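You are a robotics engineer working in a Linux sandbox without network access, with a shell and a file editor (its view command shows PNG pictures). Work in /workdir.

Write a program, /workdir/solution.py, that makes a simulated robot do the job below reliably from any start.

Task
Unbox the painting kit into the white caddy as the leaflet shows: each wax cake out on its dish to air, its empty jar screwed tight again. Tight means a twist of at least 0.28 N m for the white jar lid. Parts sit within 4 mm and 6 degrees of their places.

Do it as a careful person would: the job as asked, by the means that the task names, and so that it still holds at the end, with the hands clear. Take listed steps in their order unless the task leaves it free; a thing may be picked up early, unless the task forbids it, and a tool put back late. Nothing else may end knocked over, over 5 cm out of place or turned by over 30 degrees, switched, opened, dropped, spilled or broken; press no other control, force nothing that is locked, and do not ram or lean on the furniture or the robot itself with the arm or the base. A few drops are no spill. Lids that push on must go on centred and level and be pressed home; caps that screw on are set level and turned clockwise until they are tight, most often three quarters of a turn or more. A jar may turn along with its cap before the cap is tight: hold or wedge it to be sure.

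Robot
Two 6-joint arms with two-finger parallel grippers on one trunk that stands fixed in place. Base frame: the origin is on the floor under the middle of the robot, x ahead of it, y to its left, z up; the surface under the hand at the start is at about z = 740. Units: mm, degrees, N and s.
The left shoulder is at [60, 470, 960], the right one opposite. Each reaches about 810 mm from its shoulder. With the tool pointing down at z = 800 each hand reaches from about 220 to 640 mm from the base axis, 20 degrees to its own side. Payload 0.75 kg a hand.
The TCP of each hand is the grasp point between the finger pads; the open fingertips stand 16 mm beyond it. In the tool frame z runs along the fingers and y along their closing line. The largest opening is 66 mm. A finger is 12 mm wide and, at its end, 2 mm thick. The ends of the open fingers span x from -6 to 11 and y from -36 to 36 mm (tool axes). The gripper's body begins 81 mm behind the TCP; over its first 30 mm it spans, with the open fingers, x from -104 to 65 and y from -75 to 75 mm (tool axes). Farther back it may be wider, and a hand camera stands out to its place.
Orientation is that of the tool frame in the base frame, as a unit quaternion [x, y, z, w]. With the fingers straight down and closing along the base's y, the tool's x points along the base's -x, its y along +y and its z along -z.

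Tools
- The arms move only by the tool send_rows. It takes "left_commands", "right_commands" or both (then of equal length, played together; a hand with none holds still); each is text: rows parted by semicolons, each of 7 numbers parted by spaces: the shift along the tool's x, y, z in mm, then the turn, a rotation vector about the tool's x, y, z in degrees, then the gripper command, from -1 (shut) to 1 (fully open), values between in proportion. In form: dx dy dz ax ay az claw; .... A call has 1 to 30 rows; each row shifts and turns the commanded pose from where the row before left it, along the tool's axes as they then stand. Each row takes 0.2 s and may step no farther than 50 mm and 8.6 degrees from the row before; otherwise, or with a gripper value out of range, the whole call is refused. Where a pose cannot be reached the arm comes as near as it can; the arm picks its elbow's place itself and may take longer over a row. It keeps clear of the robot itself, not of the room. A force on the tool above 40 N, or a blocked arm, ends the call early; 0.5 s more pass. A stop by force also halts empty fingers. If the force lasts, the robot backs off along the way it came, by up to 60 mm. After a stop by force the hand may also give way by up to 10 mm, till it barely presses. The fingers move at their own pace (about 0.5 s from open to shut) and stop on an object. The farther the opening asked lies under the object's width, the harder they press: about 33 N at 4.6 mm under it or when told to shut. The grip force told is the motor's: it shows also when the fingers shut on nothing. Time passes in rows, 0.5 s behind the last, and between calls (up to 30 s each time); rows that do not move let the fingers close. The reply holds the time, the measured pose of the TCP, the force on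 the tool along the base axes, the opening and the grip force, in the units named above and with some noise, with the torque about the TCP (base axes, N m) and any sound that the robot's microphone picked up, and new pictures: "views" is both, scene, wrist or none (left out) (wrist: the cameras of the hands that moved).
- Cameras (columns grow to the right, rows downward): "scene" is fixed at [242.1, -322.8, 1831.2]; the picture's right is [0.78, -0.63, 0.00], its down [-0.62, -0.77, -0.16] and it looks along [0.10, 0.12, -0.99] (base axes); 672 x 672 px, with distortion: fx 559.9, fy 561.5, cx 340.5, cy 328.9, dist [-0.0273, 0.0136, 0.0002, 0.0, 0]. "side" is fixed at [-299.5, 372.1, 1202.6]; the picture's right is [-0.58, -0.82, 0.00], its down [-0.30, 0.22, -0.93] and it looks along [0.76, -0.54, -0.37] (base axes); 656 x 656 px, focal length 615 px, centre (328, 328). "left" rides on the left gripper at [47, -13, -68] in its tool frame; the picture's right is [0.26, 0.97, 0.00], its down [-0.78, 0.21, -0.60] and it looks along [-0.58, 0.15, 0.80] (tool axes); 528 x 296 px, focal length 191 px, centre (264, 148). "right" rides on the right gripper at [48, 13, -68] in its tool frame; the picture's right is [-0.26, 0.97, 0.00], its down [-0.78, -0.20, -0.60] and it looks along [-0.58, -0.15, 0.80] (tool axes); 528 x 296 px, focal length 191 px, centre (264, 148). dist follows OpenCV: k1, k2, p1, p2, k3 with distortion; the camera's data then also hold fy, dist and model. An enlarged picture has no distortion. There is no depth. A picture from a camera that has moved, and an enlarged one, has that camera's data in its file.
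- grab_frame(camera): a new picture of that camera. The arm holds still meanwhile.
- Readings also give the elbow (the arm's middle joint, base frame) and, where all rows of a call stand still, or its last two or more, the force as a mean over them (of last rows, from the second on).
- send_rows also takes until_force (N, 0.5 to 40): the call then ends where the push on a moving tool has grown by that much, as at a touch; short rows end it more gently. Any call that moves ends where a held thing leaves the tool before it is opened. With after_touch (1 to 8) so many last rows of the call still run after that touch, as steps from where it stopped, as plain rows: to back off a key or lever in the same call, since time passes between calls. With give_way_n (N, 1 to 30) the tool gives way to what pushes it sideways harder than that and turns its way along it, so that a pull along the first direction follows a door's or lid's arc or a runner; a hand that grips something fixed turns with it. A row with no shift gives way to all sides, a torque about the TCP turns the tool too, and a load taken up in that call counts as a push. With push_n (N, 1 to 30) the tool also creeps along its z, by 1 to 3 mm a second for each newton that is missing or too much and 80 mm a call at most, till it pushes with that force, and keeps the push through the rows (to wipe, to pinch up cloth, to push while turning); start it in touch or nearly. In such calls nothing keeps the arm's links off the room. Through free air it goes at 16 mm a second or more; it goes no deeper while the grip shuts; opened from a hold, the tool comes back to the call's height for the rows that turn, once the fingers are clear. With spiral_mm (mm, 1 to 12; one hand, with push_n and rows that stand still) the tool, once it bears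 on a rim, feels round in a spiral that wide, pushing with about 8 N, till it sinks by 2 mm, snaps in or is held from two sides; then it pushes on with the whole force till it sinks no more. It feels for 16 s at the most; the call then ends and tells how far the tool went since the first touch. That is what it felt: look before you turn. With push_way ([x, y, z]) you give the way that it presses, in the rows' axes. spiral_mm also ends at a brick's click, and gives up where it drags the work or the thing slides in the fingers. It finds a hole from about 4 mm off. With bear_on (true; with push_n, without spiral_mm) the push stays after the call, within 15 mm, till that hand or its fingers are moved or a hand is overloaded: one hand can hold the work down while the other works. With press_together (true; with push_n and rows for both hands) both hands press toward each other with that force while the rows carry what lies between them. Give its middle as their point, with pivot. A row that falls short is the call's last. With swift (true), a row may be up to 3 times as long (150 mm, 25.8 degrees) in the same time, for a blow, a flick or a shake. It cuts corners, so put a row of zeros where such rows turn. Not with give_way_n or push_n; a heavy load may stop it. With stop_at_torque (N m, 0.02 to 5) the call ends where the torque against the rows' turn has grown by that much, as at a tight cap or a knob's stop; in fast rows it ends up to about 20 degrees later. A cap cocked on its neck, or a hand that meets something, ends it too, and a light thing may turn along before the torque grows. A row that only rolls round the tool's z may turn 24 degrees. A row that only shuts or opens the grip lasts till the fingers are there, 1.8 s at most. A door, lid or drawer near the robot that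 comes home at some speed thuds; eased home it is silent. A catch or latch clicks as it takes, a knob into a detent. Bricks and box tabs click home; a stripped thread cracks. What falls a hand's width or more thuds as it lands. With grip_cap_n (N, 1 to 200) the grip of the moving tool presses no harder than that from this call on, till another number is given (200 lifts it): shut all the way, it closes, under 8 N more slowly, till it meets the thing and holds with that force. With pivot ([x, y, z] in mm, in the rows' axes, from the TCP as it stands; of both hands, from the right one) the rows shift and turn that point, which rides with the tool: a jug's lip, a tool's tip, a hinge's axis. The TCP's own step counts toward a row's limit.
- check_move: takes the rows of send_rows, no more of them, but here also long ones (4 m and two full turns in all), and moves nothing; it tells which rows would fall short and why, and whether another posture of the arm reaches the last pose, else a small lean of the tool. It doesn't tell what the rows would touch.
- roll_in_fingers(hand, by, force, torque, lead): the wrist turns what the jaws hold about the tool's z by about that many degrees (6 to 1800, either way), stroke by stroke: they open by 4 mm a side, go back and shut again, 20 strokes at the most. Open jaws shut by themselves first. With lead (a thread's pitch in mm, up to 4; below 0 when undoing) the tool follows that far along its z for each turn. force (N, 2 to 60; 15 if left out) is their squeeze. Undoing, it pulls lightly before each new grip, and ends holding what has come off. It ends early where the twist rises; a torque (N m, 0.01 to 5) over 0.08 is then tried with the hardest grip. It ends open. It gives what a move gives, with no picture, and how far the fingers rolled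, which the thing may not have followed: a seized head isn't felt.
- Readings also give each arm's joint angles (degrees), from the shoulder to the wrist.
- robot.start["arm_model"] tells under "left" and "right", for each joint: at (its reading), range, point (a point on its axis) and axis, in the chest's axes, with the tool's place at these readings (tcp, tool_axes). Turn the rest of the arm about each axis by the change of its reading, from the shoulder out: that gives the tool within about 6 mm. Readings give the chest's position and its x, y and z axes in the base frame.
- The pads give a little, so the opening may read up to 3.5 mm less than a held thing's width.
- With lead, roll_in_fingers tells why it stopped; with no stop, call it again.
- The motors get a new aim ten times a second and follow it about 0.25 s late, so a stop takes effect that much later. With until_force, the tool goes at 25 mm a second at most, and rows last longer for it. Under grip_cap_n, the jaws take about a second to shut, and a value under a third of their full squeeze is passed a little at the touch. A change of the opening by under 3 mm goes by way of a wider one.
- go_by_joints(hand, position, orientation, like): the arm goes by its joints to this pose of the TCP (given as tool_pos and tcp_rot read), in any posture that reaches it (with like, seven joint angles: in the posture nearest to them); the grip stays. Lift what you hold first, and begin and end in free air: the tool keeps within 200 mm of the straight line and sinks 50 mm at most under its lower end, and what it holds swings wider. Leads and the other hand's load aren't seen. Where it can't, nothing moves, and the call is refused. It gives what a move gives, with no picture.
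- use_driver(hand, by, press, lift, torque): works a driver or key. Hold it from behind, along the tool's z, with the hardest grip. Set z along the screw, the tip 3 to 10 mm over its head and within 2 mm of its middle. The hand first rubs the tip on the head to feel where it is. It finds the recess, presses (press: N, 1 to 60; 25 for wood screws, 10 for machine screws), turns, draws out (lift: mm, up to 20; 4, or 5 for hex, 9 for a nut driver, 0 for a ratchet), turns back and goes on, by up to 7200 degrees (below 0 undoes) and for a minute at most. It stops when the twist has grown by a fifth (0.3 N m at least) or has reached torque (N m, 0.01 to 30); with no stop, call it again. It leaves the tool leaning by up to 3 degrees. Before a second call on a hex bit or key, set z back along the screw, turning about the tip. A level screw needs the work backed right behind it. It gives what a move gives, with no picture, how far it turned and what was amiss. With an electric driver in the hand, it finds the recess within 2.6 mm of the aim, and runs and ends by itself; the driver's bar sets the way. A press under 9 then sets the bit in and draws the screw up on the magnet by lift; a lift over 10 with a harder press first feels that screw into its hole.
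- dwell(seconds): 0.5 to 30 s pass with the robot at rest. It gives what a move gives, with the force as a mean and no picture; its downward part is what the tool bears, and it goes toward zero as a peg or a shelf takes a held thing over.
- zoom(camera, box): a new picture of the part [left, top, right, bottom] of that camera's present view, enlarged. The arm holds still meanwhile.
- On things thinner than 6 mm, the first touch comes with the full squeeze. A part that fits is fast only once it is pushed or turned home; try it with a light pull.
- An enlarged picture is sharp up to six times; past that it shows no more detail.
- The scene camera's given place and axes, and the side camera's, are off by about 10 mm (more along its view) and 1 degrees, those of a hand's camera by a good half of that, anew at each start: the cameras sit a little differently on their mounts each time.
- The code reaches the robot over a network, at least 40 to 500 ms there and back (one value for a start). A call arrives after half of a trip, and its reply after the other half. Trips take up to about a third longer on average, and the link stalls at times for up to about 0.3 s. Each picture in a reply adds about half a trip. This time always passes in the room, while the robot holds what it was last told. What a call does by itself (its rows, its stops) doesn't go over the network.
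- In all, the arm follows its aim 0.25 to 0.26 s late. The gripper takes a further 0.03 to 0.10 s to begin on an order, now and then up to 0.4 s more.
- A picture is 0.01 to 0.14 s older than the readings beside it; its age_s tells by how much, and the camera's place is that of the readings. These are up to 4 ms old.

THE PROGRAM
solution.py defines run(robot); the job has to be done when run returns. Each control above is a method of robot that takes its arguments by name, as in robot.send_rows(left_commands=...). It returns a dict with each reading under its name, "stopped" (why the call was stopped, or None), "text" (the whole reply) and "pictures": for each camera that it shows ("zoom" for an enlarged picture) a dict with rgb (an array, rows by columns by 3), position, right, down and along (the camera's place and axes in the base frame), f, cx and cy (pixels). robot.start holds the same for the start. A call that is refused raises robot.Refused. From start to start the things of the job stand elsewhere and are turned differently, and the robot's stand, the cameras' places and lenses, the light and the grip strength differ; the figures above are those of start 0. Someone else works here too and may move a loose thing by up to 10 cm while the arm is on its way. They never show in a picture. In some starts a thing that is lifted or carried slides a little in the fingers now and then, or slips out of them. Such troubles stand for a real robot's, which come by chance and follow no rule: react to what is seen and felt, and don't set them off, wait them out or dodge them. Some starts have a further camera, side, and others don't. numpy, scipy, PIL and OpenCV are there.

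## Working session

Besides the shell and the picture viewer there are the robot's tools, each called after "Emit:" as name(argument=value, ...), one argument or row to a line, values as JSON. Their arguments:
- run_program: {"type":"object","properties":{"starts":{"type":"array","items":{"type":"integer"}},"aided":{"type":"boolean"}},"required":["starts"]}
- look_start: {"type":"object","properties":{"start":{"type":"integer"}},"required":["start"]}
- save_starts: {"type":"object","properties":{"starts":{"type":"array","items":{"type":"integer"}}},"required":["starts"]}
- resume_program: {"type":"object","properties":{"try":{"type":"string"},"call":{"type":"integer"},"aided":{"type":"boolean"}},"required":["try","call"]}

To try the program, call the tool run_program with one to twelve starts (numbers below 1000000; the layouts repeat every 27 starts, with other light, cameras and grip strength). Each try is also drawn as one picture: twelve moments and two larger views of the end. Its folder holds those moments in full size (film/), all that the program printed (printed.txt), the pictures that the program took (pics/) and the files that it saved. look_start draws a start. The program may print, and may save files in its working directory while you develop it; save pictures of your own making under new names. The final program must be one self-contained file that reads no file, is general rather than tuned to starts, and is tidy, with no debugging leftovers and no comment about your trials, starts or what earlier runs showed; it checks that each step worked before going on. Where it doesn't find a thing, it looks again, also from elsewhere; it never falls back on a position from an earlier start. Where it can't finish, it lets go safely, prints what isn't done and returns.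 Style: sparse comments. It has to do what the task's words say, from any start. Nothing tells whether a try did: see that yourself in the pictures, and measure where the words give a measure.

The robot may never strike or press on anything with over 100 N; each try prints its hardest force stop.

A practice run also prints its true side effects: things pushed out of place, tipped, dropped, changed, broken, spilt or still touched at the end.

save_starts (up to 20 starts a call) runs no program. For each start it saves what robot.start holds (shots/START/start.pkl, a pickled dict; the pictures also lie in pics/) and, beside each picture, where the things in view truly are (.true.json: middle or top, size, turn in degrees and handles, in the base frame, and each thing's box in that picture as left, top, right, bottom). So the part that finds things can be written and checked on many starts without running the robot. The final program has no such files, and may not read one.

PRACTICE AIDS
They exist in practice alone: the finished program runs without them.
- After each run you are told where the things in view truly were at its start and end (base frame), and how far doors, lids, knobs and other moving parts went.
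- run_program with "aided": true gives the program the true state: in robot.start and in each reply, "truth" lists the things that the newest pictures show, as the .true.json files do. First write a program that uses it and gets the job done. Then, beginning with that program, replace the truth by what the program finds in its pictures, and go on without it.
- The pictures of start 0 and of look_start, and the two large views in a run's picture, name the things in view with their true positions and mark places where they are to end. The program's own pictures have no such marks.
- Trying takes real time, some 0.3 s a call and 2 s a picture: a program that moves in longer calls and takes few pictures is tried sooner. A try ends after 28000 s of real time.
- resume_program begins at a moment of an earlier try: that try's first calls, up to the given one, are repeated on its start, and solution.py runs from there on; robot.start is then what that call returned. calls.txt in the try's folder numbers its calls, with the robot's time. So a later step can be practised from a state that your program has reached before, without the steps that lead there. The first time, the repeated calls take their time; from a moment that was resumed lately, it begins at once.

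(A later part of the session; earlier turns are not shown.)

```bash
cd /workdir && cat src/m_job.py src/z_main.py src/j_survey.py src/f_overhead.py
```

```text
# ---------------------------------------------------------------- the job

class Job:
    def __init__(self, robot):
        self.rig = Rig(robot)
        self.stock = Inventory(self.rig)
        self.hands = Handler(self.rig, self.stock)

    def begin(self):
        arms = self.rig.arms.values()
        for arm in arms:
            arm.anchor()
        if not any(self.rig.follow({arm: joint_line(arm, parked(arm)) for arm in arms}) for _ in range(2)):
            raise Trouble("the arms could not clear the view")
        if not any(self.stock.overhead.locate() for _ in range(3)):
            raise Trouble("the caddy is not to be seen")
        self.stock.survey()
        self.rig.from_base = self.stock.overhead.base_frame()

    def survey(self):
        self.hands.park()
        self.stock.survey()

    def attempt(self, step, *arguments):
        """Runs a step; if it fails, frees the hands and looks at everything afresh."""
        try:
            step(*arguments)
            return True
        except Replan as trouble:
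            self.hands.report(trouble)
            return True
        except (Trouble, self.rig.robot.Refused) as trouble:
            self.hands.report(trouble)
            self.hands.back_off()
            self.survey()
            return False

    def advance(self, thing):
        move = self.stock.planner.next_transfer(thing)
        if move is None:
            self.hands.inspect(thing)
            move = self.stock.planner.next_transfer(thing)
        if move is not None:
            self.hands.transfer(move)
        elif isinstance(thing, Cake):
            self.hands.nudge(thing)
        else:
            raise Trouble("there is no way to take the %s to its place" % thing.name)

    def set_aside(self, thing):
        move = self.stock.planner.aside(thing, thing.pose.p) or self.stock.planner.next_transfer(thing)
        if move is None:
            raise Trouble("there is no way to lift the %s" % thing.name)
        self.hands.transfer(move)

    def find(self, thing):
        """Looks for a missing part from above, from close by, and, if it is a cake, in the jars and under the trays."""
        self.survey()
        if thing.pose is None:
            self.attempt(self.hands.sweep, thing)
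        for cover in [t for t in self.stock.things if isinstance(t, (Jar, Tray)) and isinstance(thing, Cake)]:
            for _ in range(3):
                unchecked = not cover.tight if isinstance(cover, Jar) else not cover.level
                if thing.pose is None and cover.pose is not None and unchecked and self.attempt(self.set_aside, cover):
                    self.survey()

    def put_away(self, thing):
        failures = 0
        for _ in range(12):
            if thing.pose is None:
                self.find(thing)
            if thing.placed or thing.pose is None or failures > 3:
                return
            failures += not self.attempt(self.advance, thing)

    def run(self):
        """Goes by the leaflet's order, and checks each of its steps from above."""
        self.begin()
        things = self.stock.things
        rounds = dict.fromkeys(things, 0)
        while any(not t.placed and rounds[t] < 3 for t in things):
            thing = next(t for t in things if not t.placed and rounds[t] < 3)
            rounds[thing] += 1
            self.put_away(thing)
            if all(t.placed or rounds[t] == 3 for t in things if type(t) is type(thing)):
                self.survey()

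    def let_go(self):
        for step in (self.hands.back_off, self.hands.park):
            try:
                step()
            except (Trouble, self.rig.robot.Refused) as trouble:
                print("Could not clear the hand:", trouble)


def run(robot):
    job = Job(robot)
    try:
        job.run()
    except (Trouble, Defeat, robot.Refused) as trouble:
        print("Giving up:", trouble)
    finally:
        job.let_go()
    left = [thing.name for thing in job.stock.things if not thing.placed]
    print("Not done: " + ", ".join(left) if left else "All parts are in the caddy, and both lids are tight.")


# ---------------------------------------------------------------- keeping track of where everything is

FOREIGN_CELL = 4.0


def misplacement(thing, pose, goal):
    """How far a part is from a goal: sideways, in height, and in angle."""
    turn = abs(wrap(heading(goal.R.T @ pose.R[:, 0]), thing.period)) if thing.period else 0.0
    at = Z * (thing.sink - thing.half)
    return vec(norm((pose(at) - goal(at))[:2]), abs(pose.p[2] - goal.p[2]), max(angle(pose.R[:, 2], Z), turn))


class Inventory:
    def __init__(self, rig):
        self.rig, self.overhead = rig, Overhead(rig)
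        self.things = [Cake("pink"), Cake("blue"), Jar(), Jar(), Tray(), Tray(), Tube("pink"), Tube("blue"),
                       Pen("pink"), Pen("blue"), Tweezers()]
        self.planner = Planner(rig, self.things)

    def note(self, thing, sighting):
        thing.pose, thing.level = sighting.pose, sighting.level

    def is_home(self, thing):
        at_goal = any((misplacement(thing, thing.pose, goal) < (3, 2.5, 4)).all() for goal in thing.goals(self.rig.site))
        return at_goal and (not isinstance(thing, Jar) or thing.tight)

    def shows_caddy(self, view, share):
        edges = self.rig.site.edges(view, ["caddy"], 4)
        weight, seen = match_edges(view, edges, 1.5)[2:] if len(edges) else (np.zeros(0), np.zeros(0))
        return (weight > 0.3).sum() > max(share * seen.sum(), 25)

    def caddy_stands(self, view):
        """Whether the caddy is still where it is believed to be, by a hand's view or else from above."""
        return self.shows_caddy(view, 0.65) or self.shows_caddy(self.overhead.close_up(self.rig.site.poses["caddy"](DECK * Z), 170), 0.28)

    def look(self, arm):
        """A view of the hand's camera, placed by the fixtures."""
        bodies = [t.body(arm.pose * arm.hold if t is arm.load else None) for t in self.things if t.pose is not None]
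        self.rig.site.clutter = sum(bodies, Solids())
        return arm.look()

    def finder(self, view, point, *without):
        finder = Finder(view, self.rig.site, point)
        for thing in self.things:
            if thing.pose is not None and thing not in without and norm(thing.pose.p - point) < norm(view.pose.p - point) + 100:
                finder.add(thing)
        return finder

    def recheck(self, thing, view, doubt=1.5):
        """Fits a part where it is believed to be."""
        slack = (doubt, 0.5, 0.5, 1.5 * doubt) if thing.level else (1.5 * doubt, 2.5, 3, 4)
        cov = spread_of(thing, thing.pose.R, *slack)
        sighting = Sighting(thing, view, self.planner.obstacles(thing), thing.pose, cov, 2 * doubt, thing.level)
        if thing.sink > 20 and self.is_home(thing) and (sighting.quality > 0.45 or (sighting.shown < 0.3 and sighting.tint > 0.7)):
            sighting.quality = max(sighting.quality, 0.8)
        return sighting

    def seek(self, thing, view, reach):
        """The best fit of a part within reach of where it is believed to be."""
        best = self.recheck(thing, view)
        if best.quality > 0.75 and best.level:
            return best
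        finder, axis, found = self.finder(view, thing.pose.p, thing), thing.pose.R[:, 2], []
        if not best.level and not finder.is_propped(thing, best.pose):
            best.quality, best.evidence = best.quality - 0.25, 0.6 * best.evidence
        if best.quality > 0.75:
            return best
        lean = min(thing.leans, key=lambda a: abs(a - angle(axis, Z)))
        for a in {lean, 180 - lean} & set(thing.leans):
            R = swing(axis, about_z(heading(axis)) @ about_y(a) @ Z) @ thing.pose.R
            found.append(finder.sight(thing, Pose(finder.resting(thing, thing.pose.p, R)[0], R), True, 6))
        if not thing.level:
            found.append(finder.sight(thing, thing.pose, False, 6))
        if max(s.quality for s in found + [best]) < 0.65:
            found += finder.find(thing, ZONE[np.linalg.norm((ZONE - thing.pose.p)[:, :2], axis=1) < reach], 6)

        def merit(s):
            doubts = (s.evidence < 1.15 * best.evidence + 2, not s.level and thing.level, not s.level and not finder.is_propped(thing, s.pose))
            return s.quality - vec(0.3, 0.1, 0.25) @ doubts

        other = max(found, key=merit)
        return other if merit(other) > best.quality + 0.03 else best

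    def review_neighbours(self, thing, view):
        for other in self.things:
            if other is not thing and other.pose is not None and not other.placed and norm(other.pose.p - thing.pose.p) < 90:
                sighting = self.seek(other, view, 15)
                if sighting.quality > 0.6 and sighting.shown > 0.6:
                    self.note(other, sighting)

    def track_fixtures(self, view):
        site = self.rig.site
        for name in ("caddy", "left carton", "right carton"):
            pose = site.poses[name]
            e = site.edges(view, [name]).moved(pose.inv())

            def fit_from(start, reaches):
                return fit_edges(lambda x: [(view, e.moved(pose * planar(*x)), None, True)], start, vec(30, 30, 8), reaches)

            fit = max((fit_from(np.zeros(3), r) for r in ((3, 2, 2), (14, 8, 4, 2, 2))), key=lambda f: f.count)
            if fit.share < 0.6:
                starts = np.mgrid[-96:97:16, -96:97:16, 0:1].reshape(3, -1).T
                fit = fit_from(max((fit_from(s, (16, 6)) for s in starts), key=lambda f: f.count).x, (16, 12, 8, 4, 2, 2))
            if fit.share > 0.5 and norm(fit.x * (1, 1, 3)) > 0.8:
                site.poses[name] = pose * planar(*fit.x)
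                for thing in self.things:
                    if thing.placed and name == "caddy":
                        thing.pose = site.poses[name] * pose.inv() * thing.pose

    def survey(self):
        """Finds every part in the view from above; both arms are to be parked."""
        view = self.overhead.mosaic()
        if self.planner.foreign is None:
            self.overhead.refine(view)
        self.track_fixtures(view)
        view.caddy, unclear = self.rig.site.poses["caddy"], {}
        things = [t for t in self.things if all(t is not arm.load for arm in self.rig.arms.values())]
        for thing in things:
            if thing.pose is not None:
                sighting = self.recheck(thing, view)
                if sighting.quality < 0.5 and sighting.shown > 0.3 or norm(sighting.pose.p - thing.pose.p) > 3:
                    if thing.placed and thing.sink > 20:
                        unclear[thing] = thing.pose
                    thing.pose = None
                elif sighting.quality > 0.7 and thing.level and thing.sink < 20:
                    self.note(thing, sighting)
        lost_jars = [t for t in things if isinstance(t, Jar) and t.pose is None]
        for jar in lost_jars:
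            jar.tight = all(j.tight for j in lost_jars)
        for thing in things:
            for goal in self.planner.free_goals(thing) if thing.pose is None else ():
                sighting = Sighting(thing, view, self.planner.obstacles(), goal, spread_of(thing, goal.R, 1, 1, 1, 1), 2, True)
                if sighting.quality > 0.6:
                    self.note(thing, sighting)
        finder = self.finder(view, DECK * Z)
        for kind in (Tray, Pen, Tube, Cake, Tweezers, Jar):
            found = {}
            for thing in things:
                if isinstance(thing, kind) and thing.pose is None:
                    if thing.name not in found:
                        twins = [t.pose.p for t in things if t.name == thing.name and t.pose is not None]
                        found[thing.name] = [s for s in finder.search(thing) if all(norm(s.pose.p - p) > 12 for p in twins)]
                    if found[thing.name] and found[thing.name][0].quality > 0.55:
                        self.note(thing, found[thing.name].pop(0))
                        finder.add(thing)
        for thing in things:
            if thing.pose is None or (thing in unclear and norm((thing.pose.p - unclear[thing].p)[:2]) < 12):
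                thing.pose, thing.level = unclear.get(thing), True
            thing.placed = thing.pose is not None and self.is_home(thing)
        self.planner.foreign = self.foreign_map(view, finder.around)

    def foreign_map(self, view, known):
        """For each spot round the board, how deep it lies within things that are neither the table nor the kit."""
        grid = np.mgrid[-FIELD[0]:FIELD[0]:FOREIGN_CELL, -FIELD[1]:FIELD[1]:FOREIGN_CELL, TABLE:TABLE + 1].transpose(1, 2, 3, 0)[:, :, 0]
        uv = view.project(grid)
        light = np.log(cv2.GaussianBlur(view.img.mean(2), (0, 0), 1.2) + 10)
        sharp = cv2.blur((np.hypot(*np.gradient(light)) > 0.022).astype(np.float32), (9, 9))
        odd = (view.sample(uv, sharp) > 0.2) & (grid[..., 0] > -200) & (view.sample(uv, cv2.blur(view.hidden, (25, 25))) == 0)
        odd[odd] = ~known[known.half[:, 2] < 65].hides(grid[odd] + 3 * Z, view.pose.p, -9)
        labels = ndimage.label(ndimage.binary_dilation(odd, iterations=2))[0]
        odd &= np.bincount(labels.ravel())[labels] > 150
        return FOREIGN_CELL * (ndimage.distance_transform_edt(ndimage.distance_transform_edt(~odd) < 16) - 16)


# ---------------------------------------------------------------- the camera over the table

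FIELD = vec(330, 580)


class Overhead:
    def __init__(self, rig):
        self.rig, self.gain = rig, 1.0
        self.to_work = Pose()

    def picture(self, box=None):
        if box is None:
            view = View(self.rig.call("grab_frame", camera="scene")["pictures"]["scene"], self.gain)
        else:
            view = View(self.rig.call("zoom", camera="scene", box=[int(b) for b in box])["pictures"]["zoom"], self.gain)
        view.pose = self.to_work * view.told
        return view

    def close_up(self, point, reach):
        whole = self.picture()
        size = 2 * reach * whole.scale(point)
        corner = np.clip(whole.project(point) - size / 2, 0, whole.size - size)
        return self.picture(np.r_[corner, corner + size])

    def locate(self):
        """Finds the work frame; tells whether that worked."""
        view = self.picture()
        view.pose = find_layout(view)[0].inv() * view.told
        fit = self.rig.site.fit_camera(view, vec(25, 25, 25, 1.5, 1.5, 1.5), (6, 5, 4, 3, 2, 2))
        if fit is None or fit.share < 0.5:
            return False
        view.pose = view.pose.nudged(fit.x)
        self.to_work = view.pose * view.told.inv()
        self.gain = self.rig.site.colour_gain([view])
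        return True

    def base_frame(self):
        """The base frame's pose in the work frame, as far as this camera's data tell it."""
        told = View(self.rig.robot.start["pictures"]["scene"]).told.p
        turn = about_z(heading(self.to_work.R[:, 0]))
        return Pose((self.to_work(told) - turn @ told) * (1, 1, 0), turn)

    def mosaic(self, low=(-215, -470), high=(215, 470), tile=400.0, density=1.8):
        """One view straight down from the camera's place, sharp between the corners low and high."""
        whole = self.picture()
        grid = np.mgrid[low[0]:high[0]:20j, low[1]:high[1]:40j, DECK:DECK + 1].reshape(3, -1).T
        uv = whole.project(grid)
        uv = uv[whole.inside(uv)]
        first, span = uv.min(0) - 4, np.ptp(uv, axis=0) + 8
        counts = np.ceil(span / (tile * whole.scale(grid.mean(0))))
        size = (span / counts).max() + 8
        tiles = []
        for cell in np.unique((uv - first) // (span / counts), axis=0):
            corner = np.clip(first + (cell + 0.5) * span / counts - size / 2, 0, whole.size - size)
            tiles.append(self.picture(np.r_[corner, corner + size]))
        return stitch(whole, tiles, density)

    def refine(self, view):
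        """Trims the camera's pose by the caddy and the board."""
        site, base = self.rig.site, view.pose
        e = site.edges(view)
        fit = fit_edges(lambda x: [(view, e, base.nudged(x), True)], np.zeros(6), vec(15, 15, 15, 1, 1, 1), (5, 3, 2, 2))
        view.pose = base.nudged(fit.x)
        self.to_work = view.pose * base.inv() * self.to_work
        return fit


def intrinsics(view):
    return np.array([[view.f, 0, view.c[0]], [0, view.f, view.c[1]], [0, 0, 1]])


def stitch(whole, tiles, density):
    """Blends enlarged parts into the whole view, turned straight down."""
    eye, (rows, columns) = whole.pose.p, (2 * FIELD * density).astype(int).tolist()
    view = View({"rgb": np.zeros((rows, columns, 3), np.uint8), "position": eye, "right": -Y, "down": -X, "along": -Z,
                 "f": (eye[2] - DECK) * density, "cx": (FIELD[1] - eye[1]) * density, "cy": (FIELD[0] - eye[0]) * density})

    def warp(img, part, onto, flags=cv2.INTER_LINEAR):
        H = intrinsics(part) @ part.pose.R.T @ onto.pose.R @ np.linalg.inv(intrinsics(onto))
        return cv2.warpPerspective(img, H, onto.size.astype(int).tolist(), flags=cv2.WARP_INVERSE_MAP | flags)

    total = np.full((rows, columns), 1e-9, np.float32)
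    for part in [whole] + tiles:
        inner = np.pad(np.ones(part.size[::-1].astype(int) - 6, np.uint8), 3)
        weight = cv2.distanceTransform(inner, cv2.DIST_C, 3) ** 3 * np.float32(1e-8 if part is whole else 1)
        exposure = cv2.blur(warp(whole.img, whole, part) + 5, (151, 151)) / cv2.blur(part.img + 5, (151, 151))
        weight = warp(weight, part, view)
        view.img += warp(part.img * exposure, part, view, cv2.INTER_CUBIC).clip(0) * weight[..., None]
        total += weight
    view.img /= total[..., None]
    view.hidden = (total < 1e-7).astype(np.float32)
    return view
```

```bash
cd /workdir && cat src/h_detect.py; cat exp/dbg.py exp/full.py
```

```text
# ---------------------------------------------------------------- finding the parts in a picture

ZONE = np.mgrid[-225:226:2.5, -480:481:2.5, BOARD:BOARD + 1].reshape(3, -1).T


def without_spin(thing, R, cov):
    if not thing.period:
        keep = np.eye(3) - np.outer(R[:, 2], R[:, 2])
        cov[3:, 3:] = keep @ cov[3:, 3:] @ keep + 1e-3 * np.eye(3)
    return cov


def spread_of(thing, R, shift, height, lean, turn):
    """Covariance of a nudge of a part's pose."""
    return without_spin(thing, R, np.diag(vec(shift, shift, height, lean, lean, turn) ** 2))


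def over_ring(view, colour, points):
    """Which points are seen against one of the caddy's rings of this colour."""
    eye, points = view.caddy.inv()(view.pose.p), view.caddy.inv()(points)
    over = np.zeros(len(points), bool)
    for centre, radius in [(p, r) for c, p, r in RINGS if c == colour]:
        behind = eye + (points - eye) * ((centre[2] - eye[2]) / np.minimum(points[:, 2:] - eye[2], -1e-3))
        over |= np.abs(np.linalg.norm(behind - centre, axis=1) - radius - 2.6) < 2.0 + 1.5 / view.scale(view.caddy(centre))
    return over


class Sighting:
    """A part's pose as fitted to a view, from a start and a prior; quality is near 1 for a perfect match."""

    def __init__(self, thing, view, around, start, cov, reach, level=False, prior=None):
        prior = prior or start
        scale = view.scale(start.p)
        first = float(np.clip(reach * scale, 3, 16))
        pose, around = start, around.near(start.p, thing.half + 110)
        for reaches in ((first, 0.7 * first + 0.6, 0.4 * first + 1), (0.25 * first + 1.5, 2)):
            e = thing.outline(pose.inv()(view.pose.p))
            sight = ~around.hides(pose(e.p), view.pose.p, 1.2) & ~over_ring(view, thing.colour, pose(e.p))
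            fit = fit_edges(lambda x: [(view, e.moved(prior.nudged(x)), None, sight)], pose.minus(prior), cov, reaches, np.zeros(6))
            pose = prior.nudged(fit.x)
        core = pose(thing.core)
        uv = view.project(core)
        shown = view.open_at(uv) & ~around.hides(core, view.pose.p, 1.2)
        self.tint = view.sample(uv, view.tint(thing))[shown].mean() if shown.any() else 0.0
        self.shown = fit.seen.mean()
        weight = np.where(fit.tags == ROUGH, 0.35, 1.0)
        self.share = weight @ fit.found / (weight @ (0.1 + 0.9 * fit.seen) + 1.5)
        self.quality = self.share * min(0.2 + 1.3 * self.tint, 1.0)
        self.evidence = weight @ (1.3 * fit.found - 0.3 * fit.seen)
        self.pose, self.cov, self.level = pose, fit.cov, level


class Finder:
    """Looks for parts in one view, round a point of interest."""

    def __init__(self, view, site, point):
        self.view, self.around, self.floors = view, site.solids(), site.solids()
        self.rack, known_edges = RACK_TOP.moved(site.poses["right carton"]), site.edges(view)
        blur = max(1.2 * view.scale(point), 1.0)
        level = np.log(cv2.GaussianBlur(view.img, (0, 0), blur) + 10)
        self.slopes = [cv2.Sobel(level, -1, dx, 1 - dx) * np.float32(blur * 0.31) for dx in (1, 0)]
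        self.mask = (view.hidden > 0.5).astype(np.uint8)
        for a, b in zip(*(view.project(known_edges.p + s * known_edges.t).round().astype(int).tolist() for s in (-3.5, 3.5))):
            cv2.line(self.mask, a, b, 1, int(2 * blur) + 1)
        self.sharp = np.sqrt(sum((s ** 2).sum(2) for s in self.slopes)) > 0.14

    def add(self, thing):
        """Takes a part as found, so that its outline is not mistaken for another."""
        body = thing.body()
        self.around = self.around + body
        if isinstance(thing, Tray):
            self.floors, body = self.floors + body[:int(thing.level)], body[1:]
        for k in range(len(body.half)):
            hull = cv2.convexHull(self.view.project(body[k:k + 1].skin(8)).round().clip(-5000, 5000).astype(np.int32))
            cv2.fillConvexPoly(self.mask, hull, 1)
            cv2.polylines(self.mask, [hull], True, 1, 5)

    def resting(self, thing, xy, R):
        points = np.c_[np.atleast_2d(xy)[:, :2], np.zeros(len(np.atleast_2d(xy)))]
        points[:, 2] = (self.floors + self.rack[:int(thing.half > 50)]).top(points, 4) + thing.depth(R)
        return points

    def candidates(self, thing, places, count):
        """The resting poses at these places whose outlines match best."""
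        view, found = self.view, []
        tint = np.where(view.hidden > 0.5, np.float32(0.45), view.tint(thing))
        size = int(40 * view.scale(places.mean(0))) + 1
        busy = cv2.blur((self.sharp & (self.mask == 0)).astype(np.float32), (size, size))
        near = cv2.dilate(tint * (1 - self.mask), np.ones((size // 2 + 1,) * 2))
        uv = view.project(self.resting(thing, places, next(thing.stances())[0]))
        places = places[view.inside(uv) & (view.sample(uv, near) > 0.7) & (view.sample(uv, busy) > 0.05)]
        cells = places[:, :2] // (0.1 * (view.pose.p[2] - BOARD) + 15)
        for cell in np.unique(cells, axis=0):
            floor = self.resting(thing, places[(cells == cell).all(1)], np.eye(3)) - Z * thing.half
            for R, level in thing.stances():
                points = floor + Z * thing.depth(R)
                colour = view.sample(view.project(points[:, None] + thing.core @ R.T), tint).mean(1)
                points, colour = points[colour > 0.45], colour[colour > 0.45]
                if len(points):
                    score = self.outline_match(thing, points, R) * np.minimum(colour + 0.2, 1)
                    found += [(score[k], Pose(points[k], R), level) for k in np.argsort(-score)[:2] if score[k] > 0.2]
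        best = []
        for _, pose, level in sorted(found, key=lambda f: -f[0]):
            rivals = [b for b, _ in best if norm(b.p - pose.p) < 25]
            if len(rivals) < 3 and all(angle(b.R[:, 2], pose.R[:, 2]) > 15 or norm(b.p - pose.p) > 8 for b in rivals):
                best.append((pose, level))
                if len(best) == count:
                    break
        return best

    def outline_match(self, thing, points, R):
        view, middle = self.view, Pose(points.mean(0), R)
        e = thing.outline(middle.inv()(view.pose.p))[::2]
        _, t, n = image_normals(view, e.moved(middle))
        uv = view.project(points[:, None] + e.p @ R.T)
        gx, gy = (view.sample(uv, s) for s in self.slopes)
        step, sideways = (gx * d[:, :1] + gy * d[:, 1:] for d in (n, t))
        size = np.linalg.norm(e.step, axis=1)
        strength = np.where(size > 0, (step * unit(e.step)).sum(2), np.linalg.norm(step, axis=2)) - 0.7 * np.linalg.norm(sideways, axis=2)
        match = np.clip(strength / np.maximum(0.45 * size, 0.2), 0, 1)
        return np.where(view.sample(uv, self.mask) > 0, 0.25, match).mean(1)

    def sight(self, thing, pose, level, reach=4.0):
        """The best fit near a resting pose: level if that will do, else leaning."""
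        view, around = self.view, self.around
        first = Sighting(thing, view, around, pose, spread_of(thing, pose.R, 6, 0.3, 0.3, 10), reach, level)
        if level and not 0.2 < first.quality < 0.8:
            return first
        starts = [first.pose] + [first.pose.nudged(np.r_[0, 0, 4, 17 * flat(a)]) for a in range(0, 360, 60) if level and thing.leans[0] == 0]
        loose = max((Sighting(thing, view, around, s, spread_of(thing, s.R, 8, 5, 12, 12), reach) for s in starts), key=lambda s: s.quality)
        loose.quality -= 0.1
        return self.seat(thing, loose) if not level or loose.quality > first.quality + 0.05 else first

    def seat(self, thing, sighting):
        """Slides a leaning part along the line of sight till it rests on something."""
        ray, skin = unit(sighting.pose.p - self.view.pose.p), sighting.pose(thing.solids.skin(6))
        around, slides = self.around.near(sighting.pose.p, thing.half + 60), np.arange(-12, 12.1, 0.5)
        doubt = np.sqrt(ray @ sighting.cov[:3, :3] @ ray)
        gaps = vec(*[around.distance(skin + s * ray).min() for s in slides])
        sighting.pose = sighting.pose.shifted(ray * slides[((slides / doubt) ** 2 + np.minimum((gaps / 1.5) ** 2, 9)).argmin()])
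        return sighting

    def is_propped(self, thing, pose):
        """Whether a leaning part touches something on the side that would fall."""
        skin = pose(thing.solids.skin(4))
        low = unit((skin[skin[:, 2].argmin()] - pose.p) * (1, 1, 0))
        return self.around.distance(skin[(skin - pose.p) @ low < 2]).min(initial=NEVER) < 2.0

    def find(self, thing, places, count=4):
        """Sightings of a part at distinct places, the best first."""
        best, found, skin = [], [self.sight(thing, *c) for c in self.candidates(thing, places, count)], thing.solids.skin(4)
        for s in found:
            s.quality -= min(0.8 * (self.around.distance(s.pose(skin)) < -1.1).mean(), 0.25)
        for s in sorted(found, key=lambda s: -s.quality):
            if all(norm(s.pose.p - b.pose.p) > 25 for b in best):
                best.append(s)
        return best

    def search(self, thing):
        """As find, over the whole table; long parts are first looked for on their rack."""
        found = self.find(thing, ZONE[self.rack.top(ZONE) > 0], 6) if thing.half > 50 else []
        return found if found and found[0].quality > 0.6 else self.find(thing, ZONE, 10)

import pickle, time, traceback
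np.set_printoptions(suppress=True,linewidth=200,precision=2)
LOG=[]; KEEP={}; OUT=open('out.txt','w'); T0=time.time(); G={}
def say(*a): print(*a,file=OUT,flush=True)
_call=Rig.call
def call(self,control,**k):
    r=_call(self,control,**k)
    LOG.append(dict(c=control,k=k,r=dict(r),aim={n:a.aim.copy() for n,a in self.arms.items()},q={n:a.q.copy() for n,a in self.arms.items()},pose={n:(a.pose.p,a.pose.R) for n,a in self.arms.items()}))
    if control=='zoom' and k['camera']=='scene': LOG[-1]['r'].pop('pictures')
    if 'time' in r: self.time=r['time']
    if r.get('truth'): self.truth=r['truth']
    if control in ('send_rows','go_by_joints','roll_in_fingers') and extra(r): say('   !',len(LOG),control,extra(r))
    return r
Rig.call=call; Rig.time=0; Rig.truth=None
KNOWN=('stops so far','time','left_','right_','chest','left joints','right joints','taken')
def extra(r): return [t for t in r['text'].split('\n') if t.strip() and not t.startswith(KNOWN)]
def st(a,tag):
    say(tag,'t',a.rig.time,'p',a.pose.p,'lead',a.aim-a.q,'F',a.force,a.torque,'w',a.width)
def save():
    pickle.dump(LOG,open('log.pkl','wb')); pickle.dump(KEEP,open('keep.pkl','wb')); say('real',time.time()-T0)
def hook(cls,name):
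    def deco(f):
        old=getattr(cls,name)
        setattr(cls,name,lambda self,*a,**k: f(old,self,*a,**k))
    return deco
def true_of(rig,thing,pose):
    if not rig.truth or 'C' not in G: return None
    key={'jar':'wax jar','lilac tray':'tray','wax cake':'cake'}.get(thing.noun,thing.noun)
    c=[t for t in rig.truth if key in t['name'] and 'lid' not in t['name'] and (not thing.colour or thing.colour in t['name'])]
    if not c: return None
    t=min(c,key=lambda t:norm(np.array(t['centre'])-G['C']-pose.p))
    return np.array(t['centre'])-G['C']+pose.R[:,2]*1.5*(thing.noun=='jar'),t['tilt'],t['yaw']
def vs(rig,thing,pose):
    t=true_of(rig,thing,pose); s=f"{pose.p} tilt {angle(pose.R[:,2],Z):.1f}"
    return s if t is None else s+f" err {pose.p-t[0]} true tilt {t[1]} yaw {t[2]}"
def pp(p): return p and (p.p,p.R)
@hook(Arm,'look')
def _(old,self,*a,**k):
    b=self.pose; v=old(self,*a,**k); LOG[-1].update(cam=pp(v.pose),tool=pp(v.tool),width=self.width,fixed=v.fixed,gain=self.gain,arm=self.name)
    if 'job' in G: LOG[-1].update(things=[(pp(t.pose),t.level) for t in G['job'].stock.things],site={n:pp(p) for n,p in self.rig.site.poses.items()},hold=pp(self.hold),load=self.load and G['job'].stock.things.index(self.load))
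    say('  look',len(LOG),self.name,'' if v.fixed else 'NOT FIXED',self.pose.minus(b),'F',self.force); return v
@hook(Arm,'settle')
def _(old,self,target,*a,**k):
    n=len(LOG); m=target.minus(self.pose); e=old(self,target,*a,**k); say('  settle',m[:3],'->',target.minus(self.pose),round(e,1),'in',len(LOG)-n,'F',self.force); return e
@hook(Arm,'grip')
def _(old,self,*a,**k):
    r=old(self,*a,**k); say('  grip',len(LOG),a,self.width,r[self.name+'_grip_force'],'F',self.force); return r
@hook(Inventory,'survey')
def _(old,self):
    m=self.overhead.mosaic
    def mosaic(*a,**k):
        v=m(*a,**k); G['v']=v; return v
    self.overhead.mosaic=mosaic; old(self); del self.overhead.mosaic; v=G['v']
    n=len([k for k in KEEP if k.startswith('survey')])
    KEEP[f'survey{n}']=dict(img=cv2.imencode('.jpg',np.clip(v.img,0,255).astype(np.uint8),[1,97])[1],hidden=np.packbits(v.hidden>0),f=v.f,c=v.c,pose=pp(v.pose),things=[(pp(t.pose),t.level) for t in self.things],foreign=self.planner.foreign,truth=self.rig.truth,call=len(LOG))
    if 'C' not in G:
        c=self.overhead.base_frame().inv().p; G['C']=np.round((c-[20,-5,0])/50)*50*[1,1,0]+[20,-5,0]
    say('SURVEY',len(LOG),'t',self.rig.time,'C',G['C'],[(n,p.p) for n,p in self.rig.site.poses.items() if p is not FIXTURES[n][0]])
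    for t in self.things: say('    ',t.name,t.pose and vs(self.rig,t,t.pose),'placed'*t.placed)
@hook(Inventory,'seek')
def _(old,self,thing,view,reach):
    s=old(self,thing,view,reach); LOG[-1].setdefault('sights',[]).append((self.things.index(thing),pp(s.pose)))
    say('  seek',thing.name,f'q {s.quality:.2f} shown {s.shown:.2f} tint {s.tint:.2f}',vs(self.rig,thing,s.pose),'' if s.level else 'LEANS'); return s
@hook(Handler,'check_hold')
def _(old,self,arm,*a):
    h=arm.hold; v=old(self,arm,*a); s=self.last_hold; LOG[-1].setdefault('sights',[]).append((self.stock.things.index(arm.load),pp(s.pose)))
    say('  hold',f'q {s.quality:.2f} shown {s.shown:.2f}','d',arm.hold.minus(h),'w',arm.width,vs(self.rig,arm.load,arm.pose*arm.hold)); return v
def ttilt(T): return f"{angle(T.R[:,2],-Z)*np.sign(T.R[2,0]):.0f}"
@hook(Handler,'transfer')
def _(old,self,m):
    say('TRANSFER',len(LOG),'t',self.rig.time,'real',int(time.time()-T0),m.thing.name,m.arm.name,ttilt(m.pick.tool),ttilt(m.drop.tool),m.thing.pose.p,'->',m.goal.p,'final'*m.final,f'{m.pick.cost:.0f}+{m.drop.cost:.0f}','q',m.pick.q.round(),m.drop.q.round())
    old(self,m); say('  =>','placed' if m.thing.placed else 'down',misplacement(m.thing,m.thing.pose,m.goal))
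@hook(Arm,'ease_in')
def _(old,self,target,point,*a):
    n=len(LOG); r=old(self,target,point,*a)
    say('  ease',r,a,' '.join('(%.1f %.1f %.1f F%.0f)'%(*(Pose(*e['pose'][self.name])(point)-target(point)),e['r'].get(self.name+'_ft_force',[0,0,0])[2]) for e in LOG[n-1:]))
    return r
@hook(Handler,'report')
def _(old,self,t): say('TROUBLE',len(LOG),type(t).__name__,t)
@hook(Job,'__init__')
def _(old,self,robot): old(self,robot); G['job']=self
def guarded(f):
    def run(robot):
        try: f(robot)
        except BaseException: say('CRASH',traceback.format_exc()[-600:]); print('CRASH')
        finally: save()
    return run
@hook(Screwing,'strain')
def _(old,self):
    n=len(LOG); r=old(self); k=self.turner.name; h=self.holder.name; z=self.turner.told.R[:,2]
    say('  strain',r,'w',self.turner.width,[(round(e['q'][k][5].item(),1),round(-(np.array(e['r'][k+'_ft_torque'])@z).item(),2),round((np.array(e['r'][h+'_ft_torque'])@z).item(),2)) for e in LOG[n-1:] if k+'_ft_torque' in e['r'] and h+'_ft_torque' in e['r']]); return r
@hook(Screwing,'roll')
def _(old,self,*a,**k):
    r=old(self,*a,**k); say('  roll',len(LOG),np.round(a[:2],1),r,'q5',self.turner.q[5].round(1),'tw',round(self.twist(),2),'w',self.turner.width,'rel',((self.holder.pose*self.holder.hold).inv()*self.turner.pose)(AXIS_POINT),'F',self.turner.force); return r
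@hook(Screwing,'gap')
def _(old,self):
    r=old(self); say('  gap',len(LOG),round(r,1),self.turner.force,self.holder.force); return r
@hook(Screwing,'cake_inside')
def _(old,self,view):
    self.view=view; r=old(self,view); uv=self.view.project((self.holder.pose*self.holder.hold)(np.mgrid[-9:10:3,-9:10:3,-8:-7].reshape(3,-1).T))
    say('  inside',r and r.name,[round(float(self.view.sample(uv,self.view.tint(t)).mean()),2) for t in self.stock.things[:2]],self.view.sample(uv).mean(0),'q',self.holder.q.round(),self.turner.q.round()); return r

@hook(Screwing,'engage')
def _(old,self,seat):
    n=len(LOG); old(self,seat); k=self.turner.name; h=self.holder.name
    say('  engage',' '.join('(%.1f %.1f %.1f)'%tuple(((Pose(*e['pose'][h])*seat).inv()*Pose(*e['pose'][k]))(AXIS_POINT+Z*12)-AXIS_POINT-Z*12) for e in LOG[n-1:]))
@hook(Arm,'feel_in')
def _(old,self,way):
    t=self.rig.time; b=self.pose; old(self,way); say('  FELT',round(self.rig.time-t),self.pose.minus(b),self.force)
_run=run
@guarded
def run(robot):
    _run(robot)
    job=G['job']; say('END',job.rig.time,len(LOG),[t.name for t in job.stock.things if not t.placed])
```

```bash
cd /workdir && cat src/b_edges.py; cat tmp/t38.py; cat tmp/t37.py; cat tmp/t7.py
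```

```text
# ---------------------------------------------------------------- pictures and edge fitting

WHITE = vec(225, 225, 220)
WOOD = vec(190, 155, 100)
CREAM = vec(215, 200, 175)
PURPLE = vec(85, 58, 110)
LILAC = vec(175, 135, 195)
BLACK = vec(35, 35, 35)
SHADE = vec(140, 140, 135)
GREEN = vec(175, 190, 185)
RING = {"pink": vec(240, 140, 185), "blue": vec(65, 105, 205)}
PLASTIC = {"pink": vec(235, 115, 165), "blue": vec(35, 85, 200)}
WAX = {"pink": vec(240, 110, 115), "blue": vec(70, 140, 215)}
HUE = "hue"
FINE, ROUGH, CREASE = 1, 2, 3


class View:
    """A picture without distortion; pose takes camera axes (right, down, along) to the base frame."""

    def __init__(self, pic, gain=1.0):
        rgb = np.ascontiguousarray(pic["rgb"])
        self.f, self.c = float(pic["f"]), vec(pic["cx"] - 0.5, pic["cy"] - 0.5)
        if pic.get("dist") is not None:
            K = np.array([[self.f, 0, self.c[0]], [0, pic.get("fy", self.f), self.c[1]], [0, 0, 1]])
            square = K.copy()
            square[1, 1] = self.f
            rgb = cv2.undistort(rgb, K, np.asarray(pic["dist"], float), None, square)
        self.img = (rgb * gain).astype(np.float32)
        self.size = vec(rgb.shape[1], rgb.shape[0])
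        u, _, vt = np.linalg.svd(np.stack([pic["right"], pic["down"], pic["along"]], 1))
        self.told = Pose(pic["position"], u @ vt)
        self.pose = self.told
        self.hidden = np.zeros(rgb.shape[:2], np.float32)
        self.tints, self.chroma, self.shade, self.caddy = {}, None, 0.0, Pose()

    def tint(self, thing):
        if thing.name not in self.tints:
            self.chroma = self.chroma or chroma(self.img)
            self.tints[thing.name] = thing.tint(*self.chroma, self.shade).astype(np.float32)
        return self.tints[thing.name]

    def project(self, points, pose=None):
        pose = pose or self.pose
        d = (np.asarray(points, float) - pose.p) @ pose.R
        return d[..., :2] / np.maximum(d[..., 2:], 1e-3) * self.f + self.c

    def inside(self, uv, margin=3):
        return ((uv > margin) & (uv < self.size - 1 - margin)).all(-1)

    def open_at(self, uv):
        return self.inside(uv, 4) & (self.sample(uv, self.hidden) < 0.5)

    def sample(self, uv, img=None):
        uv = np.clip(np.asarray(uv), -1e4, 1e4).astype(np.float32)
        img = self.img if img is None else img
        grid = np.resize(uv, (uv.size // 2048 + 1, min(uv.size // 2 + 1, 1024), 2))
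        out = cv2.remap(img, grid, None, cv2.INTER_LINEAR, borderMode=cv2.BORDER_REPLICATE)
        return out.reshape(-1, *img.shape[2:])[:uv.size // 2].reshape(uv.shape[:-1] + img.shape[2:])

    def scale(self, point):
        """Pixels per millimetre at a point."""
        return self.f / max((np.asarray(point) - self.pose.p) @ self.pose.R[:, 2], 1.0)


class Edges:
    """Points on edges, with tangent t, outward direction n and the step in log colour along n."""

    def __init__(self, p, t, n, step, tag=0):
        self.p = np.asarray(p, float).reshape(-1, 3)
        self.t, self.n, self.step = (np.broadcast_to(a, self.p.shape).astype(float) for a in (t, n, step))
        self.tag = np.broadcast_to(tag, len(self.p)).copy()

    def __len__(self):
        return len(self.p)

    def __getitem__(self, k):
        return Edges(self.p[k], self.t[k], self.n[k], self.step[k], self.tag[k])

    def __add__(self, other):
        return join([self, other])

    def moved(self, pose):
        return Edges(pose(self.p), self.t @ pose.R.T, self.n @ pose.R.T, self.step, self.tag)


def join(parts):
    return Edges(*(np.concatenate([getattr(e, k) for e in parts]) for k in ("p", "t", "n", "step", "tag")))


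def contrast(inner, outer):
    """Colour step across an edge. With no outer colour any step will do; with HUE, light and shade don't count."""
    if outer is HUE:
        step = contrast(inner, vec(195, 188, 172))
        return step - step.mean()
    return np.zeros(3) if outer is None else np.log((outer + 10) / (inner + 10))


def circle(centre, radius, inner, outer, count=32, tag=0, axis=Z):
    u, v = across(axis)
    a = np.arange(count)[:, None] * 2 * np.pi / count
    n = np.cos(a) * u + np.sin(a) * v
    return Edges(np.asarray(centre) + radius * n, np.cross(unit(axis), n), n, contrast(inner, outer), tag)


def segment(a, b, out, inner, outer, count, tag=0):
    a, b = np.asarray(a, float), np.asarray(b, float)
    s = (np.arange(count)[:, None] + 1.0) / (count + 1)
    return Edges(a + s * (b - a), unit(b - a), out, contrast(inner, outer), tag)


def rectangle(centre, hx, hy, inner, outer, gap=5.0, tag=0, trim=0.0):
    parts = []
    for out, along, reach, half in ((X, Y, hx, hy), (-X, Y, hx, hy), (Y, X, hy, hx), (-Y, X, hy, hx)):
        mid, half = np.asarray(centre) + out * reach, half - trim
        parts.append(segment(mid - along * half, mid + along * half, out, inner, outer, max(3, int(2 * half / gap)), tag))
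    return join(parts)


def image_normals(view, e, pose=None):
    uv = view.project(e.p, pose)
    t = unit(view.project(e.p + 0.2 * e.t, pose) - uv)
    n = np.stack([t[:, 1], -t[:, 0]], 1)
    n *= np.where(((view.project(e.p + 0.2 * e.n, pose) - uv) * n).sum(1) < 0, -1, 1)[:, None]
    return uv, t, n


def match_edges(view, e, reach, pose=None):
    """For each model edge point, the best edge across it: image point, normal, weight, and whether it is in view."""
    uv, t, n = image_normals(view, e, pose)
    s = np.arange(-np.ceil(reach) - 3, np.ceil(reach) + 3.01, 0.5)
    line = uv[:, None] + s[None, :, None] * n[:, None]
    profile = sum(view.sample(line + k * t[:, None]) for k in (-1, 0, 1)) / 3
    level = np.log(profile + 10)
    step = level[:, 6:] - level[:, :-6]
    want = unit(e.step)[:, None]
    along = (step * want).sum(2)
    rest = step - along[..., None] * want
    size = np.linalg.norm(e.step, axis=1)[:, None]
    by_hue = (np.abs(e.step.sum(1, keepdims=True)) < 1e-6) & (size > 0)
    stray = np.linalg.norm(rest - np.where(by_hue, 1.0, 0.6)[..., None] * rest.mean(2, keepdims=True), axis=2)
    rise = profile[:, 5:-1] - profile[:, 1:-5]
    sharp = by_hue * (rise * want).sum(2) + np.where(by_hue, 0.4 * np.maximum(want[..., 0] - 0.2, 0), 1.0) * np.linalg.norm(rise, axis=2)
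    free = np.linalg.norm(step, axis=2)
    score = np.where(size > 0, np.minimum(along, 1.3 * size) - np.where(by_hue, 0.25, 0.7) * stray, np.minimum(free, 0.5))
    peak = np.zeros_like(sharp, bool)
    peak[:, 1:-1] = (sharp[:, 1:-1] >= sharp[:, :-2]) & (sharp[:, 1:-1] > sharp[:, 2:])
    s = s[3:-3]
    peak &= np.abs(s) <= reach + 0.5
    peak &= view.sample(line[:, 3:-3], view.hidden) < 0.5
    rated = np.where(peak, score * (1 - 0.5 * (s / (reach + 1)) ** 2), -1)
    k, rows = np.clip(rated.argmax(1), 1, len(s) - 2), np.arange(len(e))
    a, b, c = sharp[rows, k - 1], sharp[rows, k], sharp[rows, k + 1]
    offset = s[k] + 0.5 * np.clip(0.5 * (a - c) / np.minimum(a - 2 * b + c, -1e-6), -1, 1)
    seen = view.open_at(uv)
    weight = np.clip(score[rows, k] / np.maximum(0.4 * size[:, 0], 0.12), 0, 1) * (rated[rows, k] > 0.05) * seen
    return uv + offset[:, None] * n, n, weight, seen


class Fit:
    """Result of fit_edges: parameters, their covariance, and the share of the edges in view that were found."""

    def __init__(self, x, cov, found, seen, tags):
        self.x, self.cov, self.found, self.seen, self.tags = x, cov, found, seen, tags
        self.count = int(found.sum())
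        self.share = self.count / max(seen.sum(), 1)


def fit_edges(scene, x, spread, reaches=(6, 4, 2.5, 2), prior=None, noise=1.2):
    """Adjusts x till the edges lie on those of the pictures; scene(x) lists (view, edges, camera pose, in sight)."""
    x = np.array(x, float)
    centre = x.copy() if prior is None else np.asarray(prior, float)
    spread = np.asarray(spread, float)
    pull = np.diag(spread ** -2.0) if spread.ndim == 1 else np.linalg.inv(spread)

    def points(x):
        return np.concatenate([v.project(e.p, pose) for v, e, pose, _ in scene(x)])

    for reach in reaches:
        now = scene(x)
        found = [match_edges(v, e, reach, pose) for v, e, pose, _ in now]
        target, n, weight, seen = (np.concatenate(a) for a in zip(*found))
        sight = np.concatenate([np.broadcast_to(s, len(e)) for _, e, _, s in now])
        tags = np.concatenate([e.tag for _, e, _, _ in now])
        slack = np.where(tags == ROUGH, 1.8, 1.0)
        weight, seen, uv = weight * sight, seen & sight, points(x)
        J = np.stack([((points(x + 0.02 * d) - uv) * n).sum(1) / 0.02 for d in np.eye(len(x))], 1)
        gap = ((target - uv) * n).sum(1)
        dx = np.zeros(len(x))
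        for width in np.geomspace(reach, max(0.2 * reach, 0.6), 6):
            w = weight / (1 + ((gap - J @ dx) / (width * slack)) ** 2) ** 2 / (noise * slack) ** 2
            info = J.T @ (J * w[:, None]) + pull
            dx = np.linalg.solve(info, J.T @ (w * gap) + pull @ (centre - x))
        x = x + dx
    return Fit(x, np.linalg.inv(info), (weight > 0.3) & (np.abs(gap - J @ dx) < 1.2 * slack), seen, tags)
import os
sys_argv=__import__('sys').argv; sys_argv[1:]=['x']; exec(open('/workdir/tmp/t7.py').read())
rig,inv=loaded('runs/012_start42'); P=inv.planner
for th in inv.things[:3]: th.pose=th.goals(rig.site)[0]; th.placed=True
th=inv.things[3]; print(th.pose.p,th.pose.R[:,2],th.level); ob=P.obstacles(th); print(P.lift_way(th,ob))
pk=P.picks(th,th.pose,ob); print([(a.name,g.tilt,round(s.cost),tilt(s.tool)) for a,g,s in pk])
arm=rig.arms[os.environ["A"]]
for g in th.grips[7:17]:
    pose=Pose(th.pose.p,about_z(heading(th.pose.R[:,2]))@about_y(angle(th.pose.R[:,2],Z))); out=[]
    for spin in range(0,360,10):
        t=pose*Pose(R=about_z(spin))*g.pose; q=arm.joints_for(t,exact=False); c=P.posture_cost(q,t)
        if c<60 and abs(t.R[2,1])<0.42:
            pts,r=hand_shape(1.,55); out.append(f"{spin}:{c:.0f}/{(ob.distance(t(pts))-r).min():.0f}/{P.room_cost(arm,th,pose,t,43,ob)[0]:.0f}/{P.intrusion(t(pts)):.0f}")
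    print(g.tilt,*out)
import resource,tracemalloc
rss('py')
exec(open('/workdir/tmp/lib.py').read())
rss('imports')
from PIL import Image
import json,time
d='runs/027_start46/pics/'
fs=sorted(glob.glob(d+'*.json'))[:30]
class R:
    def __init__(s):
        s.start=pickle.load(open('shots/19/start.pkl','rb')); s.fs=[f for f in fs if ('scene' in f or 'zoom' in f) and '000_' not in f and 'true' not in f]
    def pic(s,key):
        f=s.fs.pop(0); j=json.load(open(f)); j['rgb']=np.array(Image.open(f[:-5]+'.png').convert('RGB')); return {'pictures':{key:j}}
    def grab_frame(s,**k): return s.pic('scene')
    def zoom(s,**k): return s.pic('zoom')
r=R(); print([f[-14:] for f in r.fs][:12])
job=Job(r); rss('job'); t0=time.time(); print(job.stock.overhead.locate()); rss('locate')
m=job.stock.overhead.mosaic
def mo(): v=m(); rss('mosaic'); return v
job.stock.overhead.mosaic=mo
f=job.stock.finder
def fi(*a): v=f(*a); rss('finder'); return v
job.stock.finder=fi
job.stock.survey(); rss('survey'); print(time.time()-t0,[t.pose and t.pose.p.round(1).tolist() for t in job.stock.things])
__name__='x'; exec(open('/workdir/tmp/t2.py').read()); import time
class Fake:
    def __init__(s,d): s.start=pickle.load(open('shots/0/start.pkl','rb'))
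def offline(d):
    rig=Rig(Fake(d)); s=int(d.split('start')[1]); rig.from_base=Pose(-caddy_of(s)); inv=Inventory(rig); v=mosaic_of(d)
    inv.overhead.mosaic=lambda: v; inv.overhead.refine=lambda v:None
    return rig,inv,v
def err(th,T):
    c=[t for t in T if t.name==th.name]
    if th.pose is None: return 'MISSING'
    if not c: return 'none'
    pose=th.pose; t=min(c,key=lambda t:norm(t.pose.p-pose.p)); tilt=angle(pose.R[:,2],Z)
    return f"d{np.round(pose.p-t.pose.p,1)} tilt {tilt:.0f}/{t.t['tilt']}" if norm(pose.p-t.pose.p)>2 or abs(tilt-t.t['tilt'])>3 else ''
if sys.argv[1]=='survey':
  for d in sys.argv[2:]:
    rig,inv,v=offline(d); T=survey_truth(d); t0=time.time(); inv.survey()
    print(d[-7:],f'{time.time()-t0:.0f}s',*[f'{t.name}: {err(t,T)};' for t in inv.things if err(t,T)],[(n,p.p) for n,p in rig.site.poses.items() if p is not FIXTURES[n][0]])
    pickle.dump(([(t.pose and (t.pose.p,t.pose.R),t.level) for t in inv.things],inv.planner.foreign),open(d+'/inv.pkl','wb'))
    im=u8(cv2.resize(v.img,None,fx=.25,fy=.25,interpolation=cv2.INTER_AREA)); g=np.argwhere((inv.planner.foreign>0)&(inv.planner.foreign<6))*4-FIELD
    for u in (v.project(np.c_[g,np.full(len(g),740)])/4).astype(int): cv2.circle(im,tuple(u.tolist()),1,(255,0,0),-1)
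    show(im,'f'+d[-2:])
def loaded(d):
    rig,inv,v=offline(d); P,F=pickle.load(open(d+'/inv.pkl','rb')); inv.planner.foreign=F
    for t,(p,l) in zip(inv.things,P): t.pose=p and Pose(*p); t.level=l
    return rig,inv
def tilt(T): return f"{angle(T.R[:,2],-Z)*np.sign(T.R[2,0]):.0f}"
if sys.argv[1]=='plan':
  for d in sys.argv[2:]:
    rig,inv=loaded(d); P=inv.planner; t0=time.time(); out=[]
    for th in inv.things:
        for k in range(4):
            if th.pose is None or th.placed: break
            m=P.next_transfer(th)
            if m is None: out.append(th.name+' NONE'); break
            out.append(f"{m.thing.name[0]}{m.thing.noun.split()[-1]}:{m.arm.name[0].upper()}{tilt(m.pick.tool)}/{tilt(m.drop.tool)}{'' if m.final else '>'} {m.pick.cost:.0f}+{m.drop.cost:.0f}")
            m.thing.pose=m.goal; m.thing.placed=m.final; m.thing.level=True
    print(d[-7:],caddy_of(int(d[-2:]))[:2],f'{time.time()-t0:.0f}s',' | '.join(out))
```

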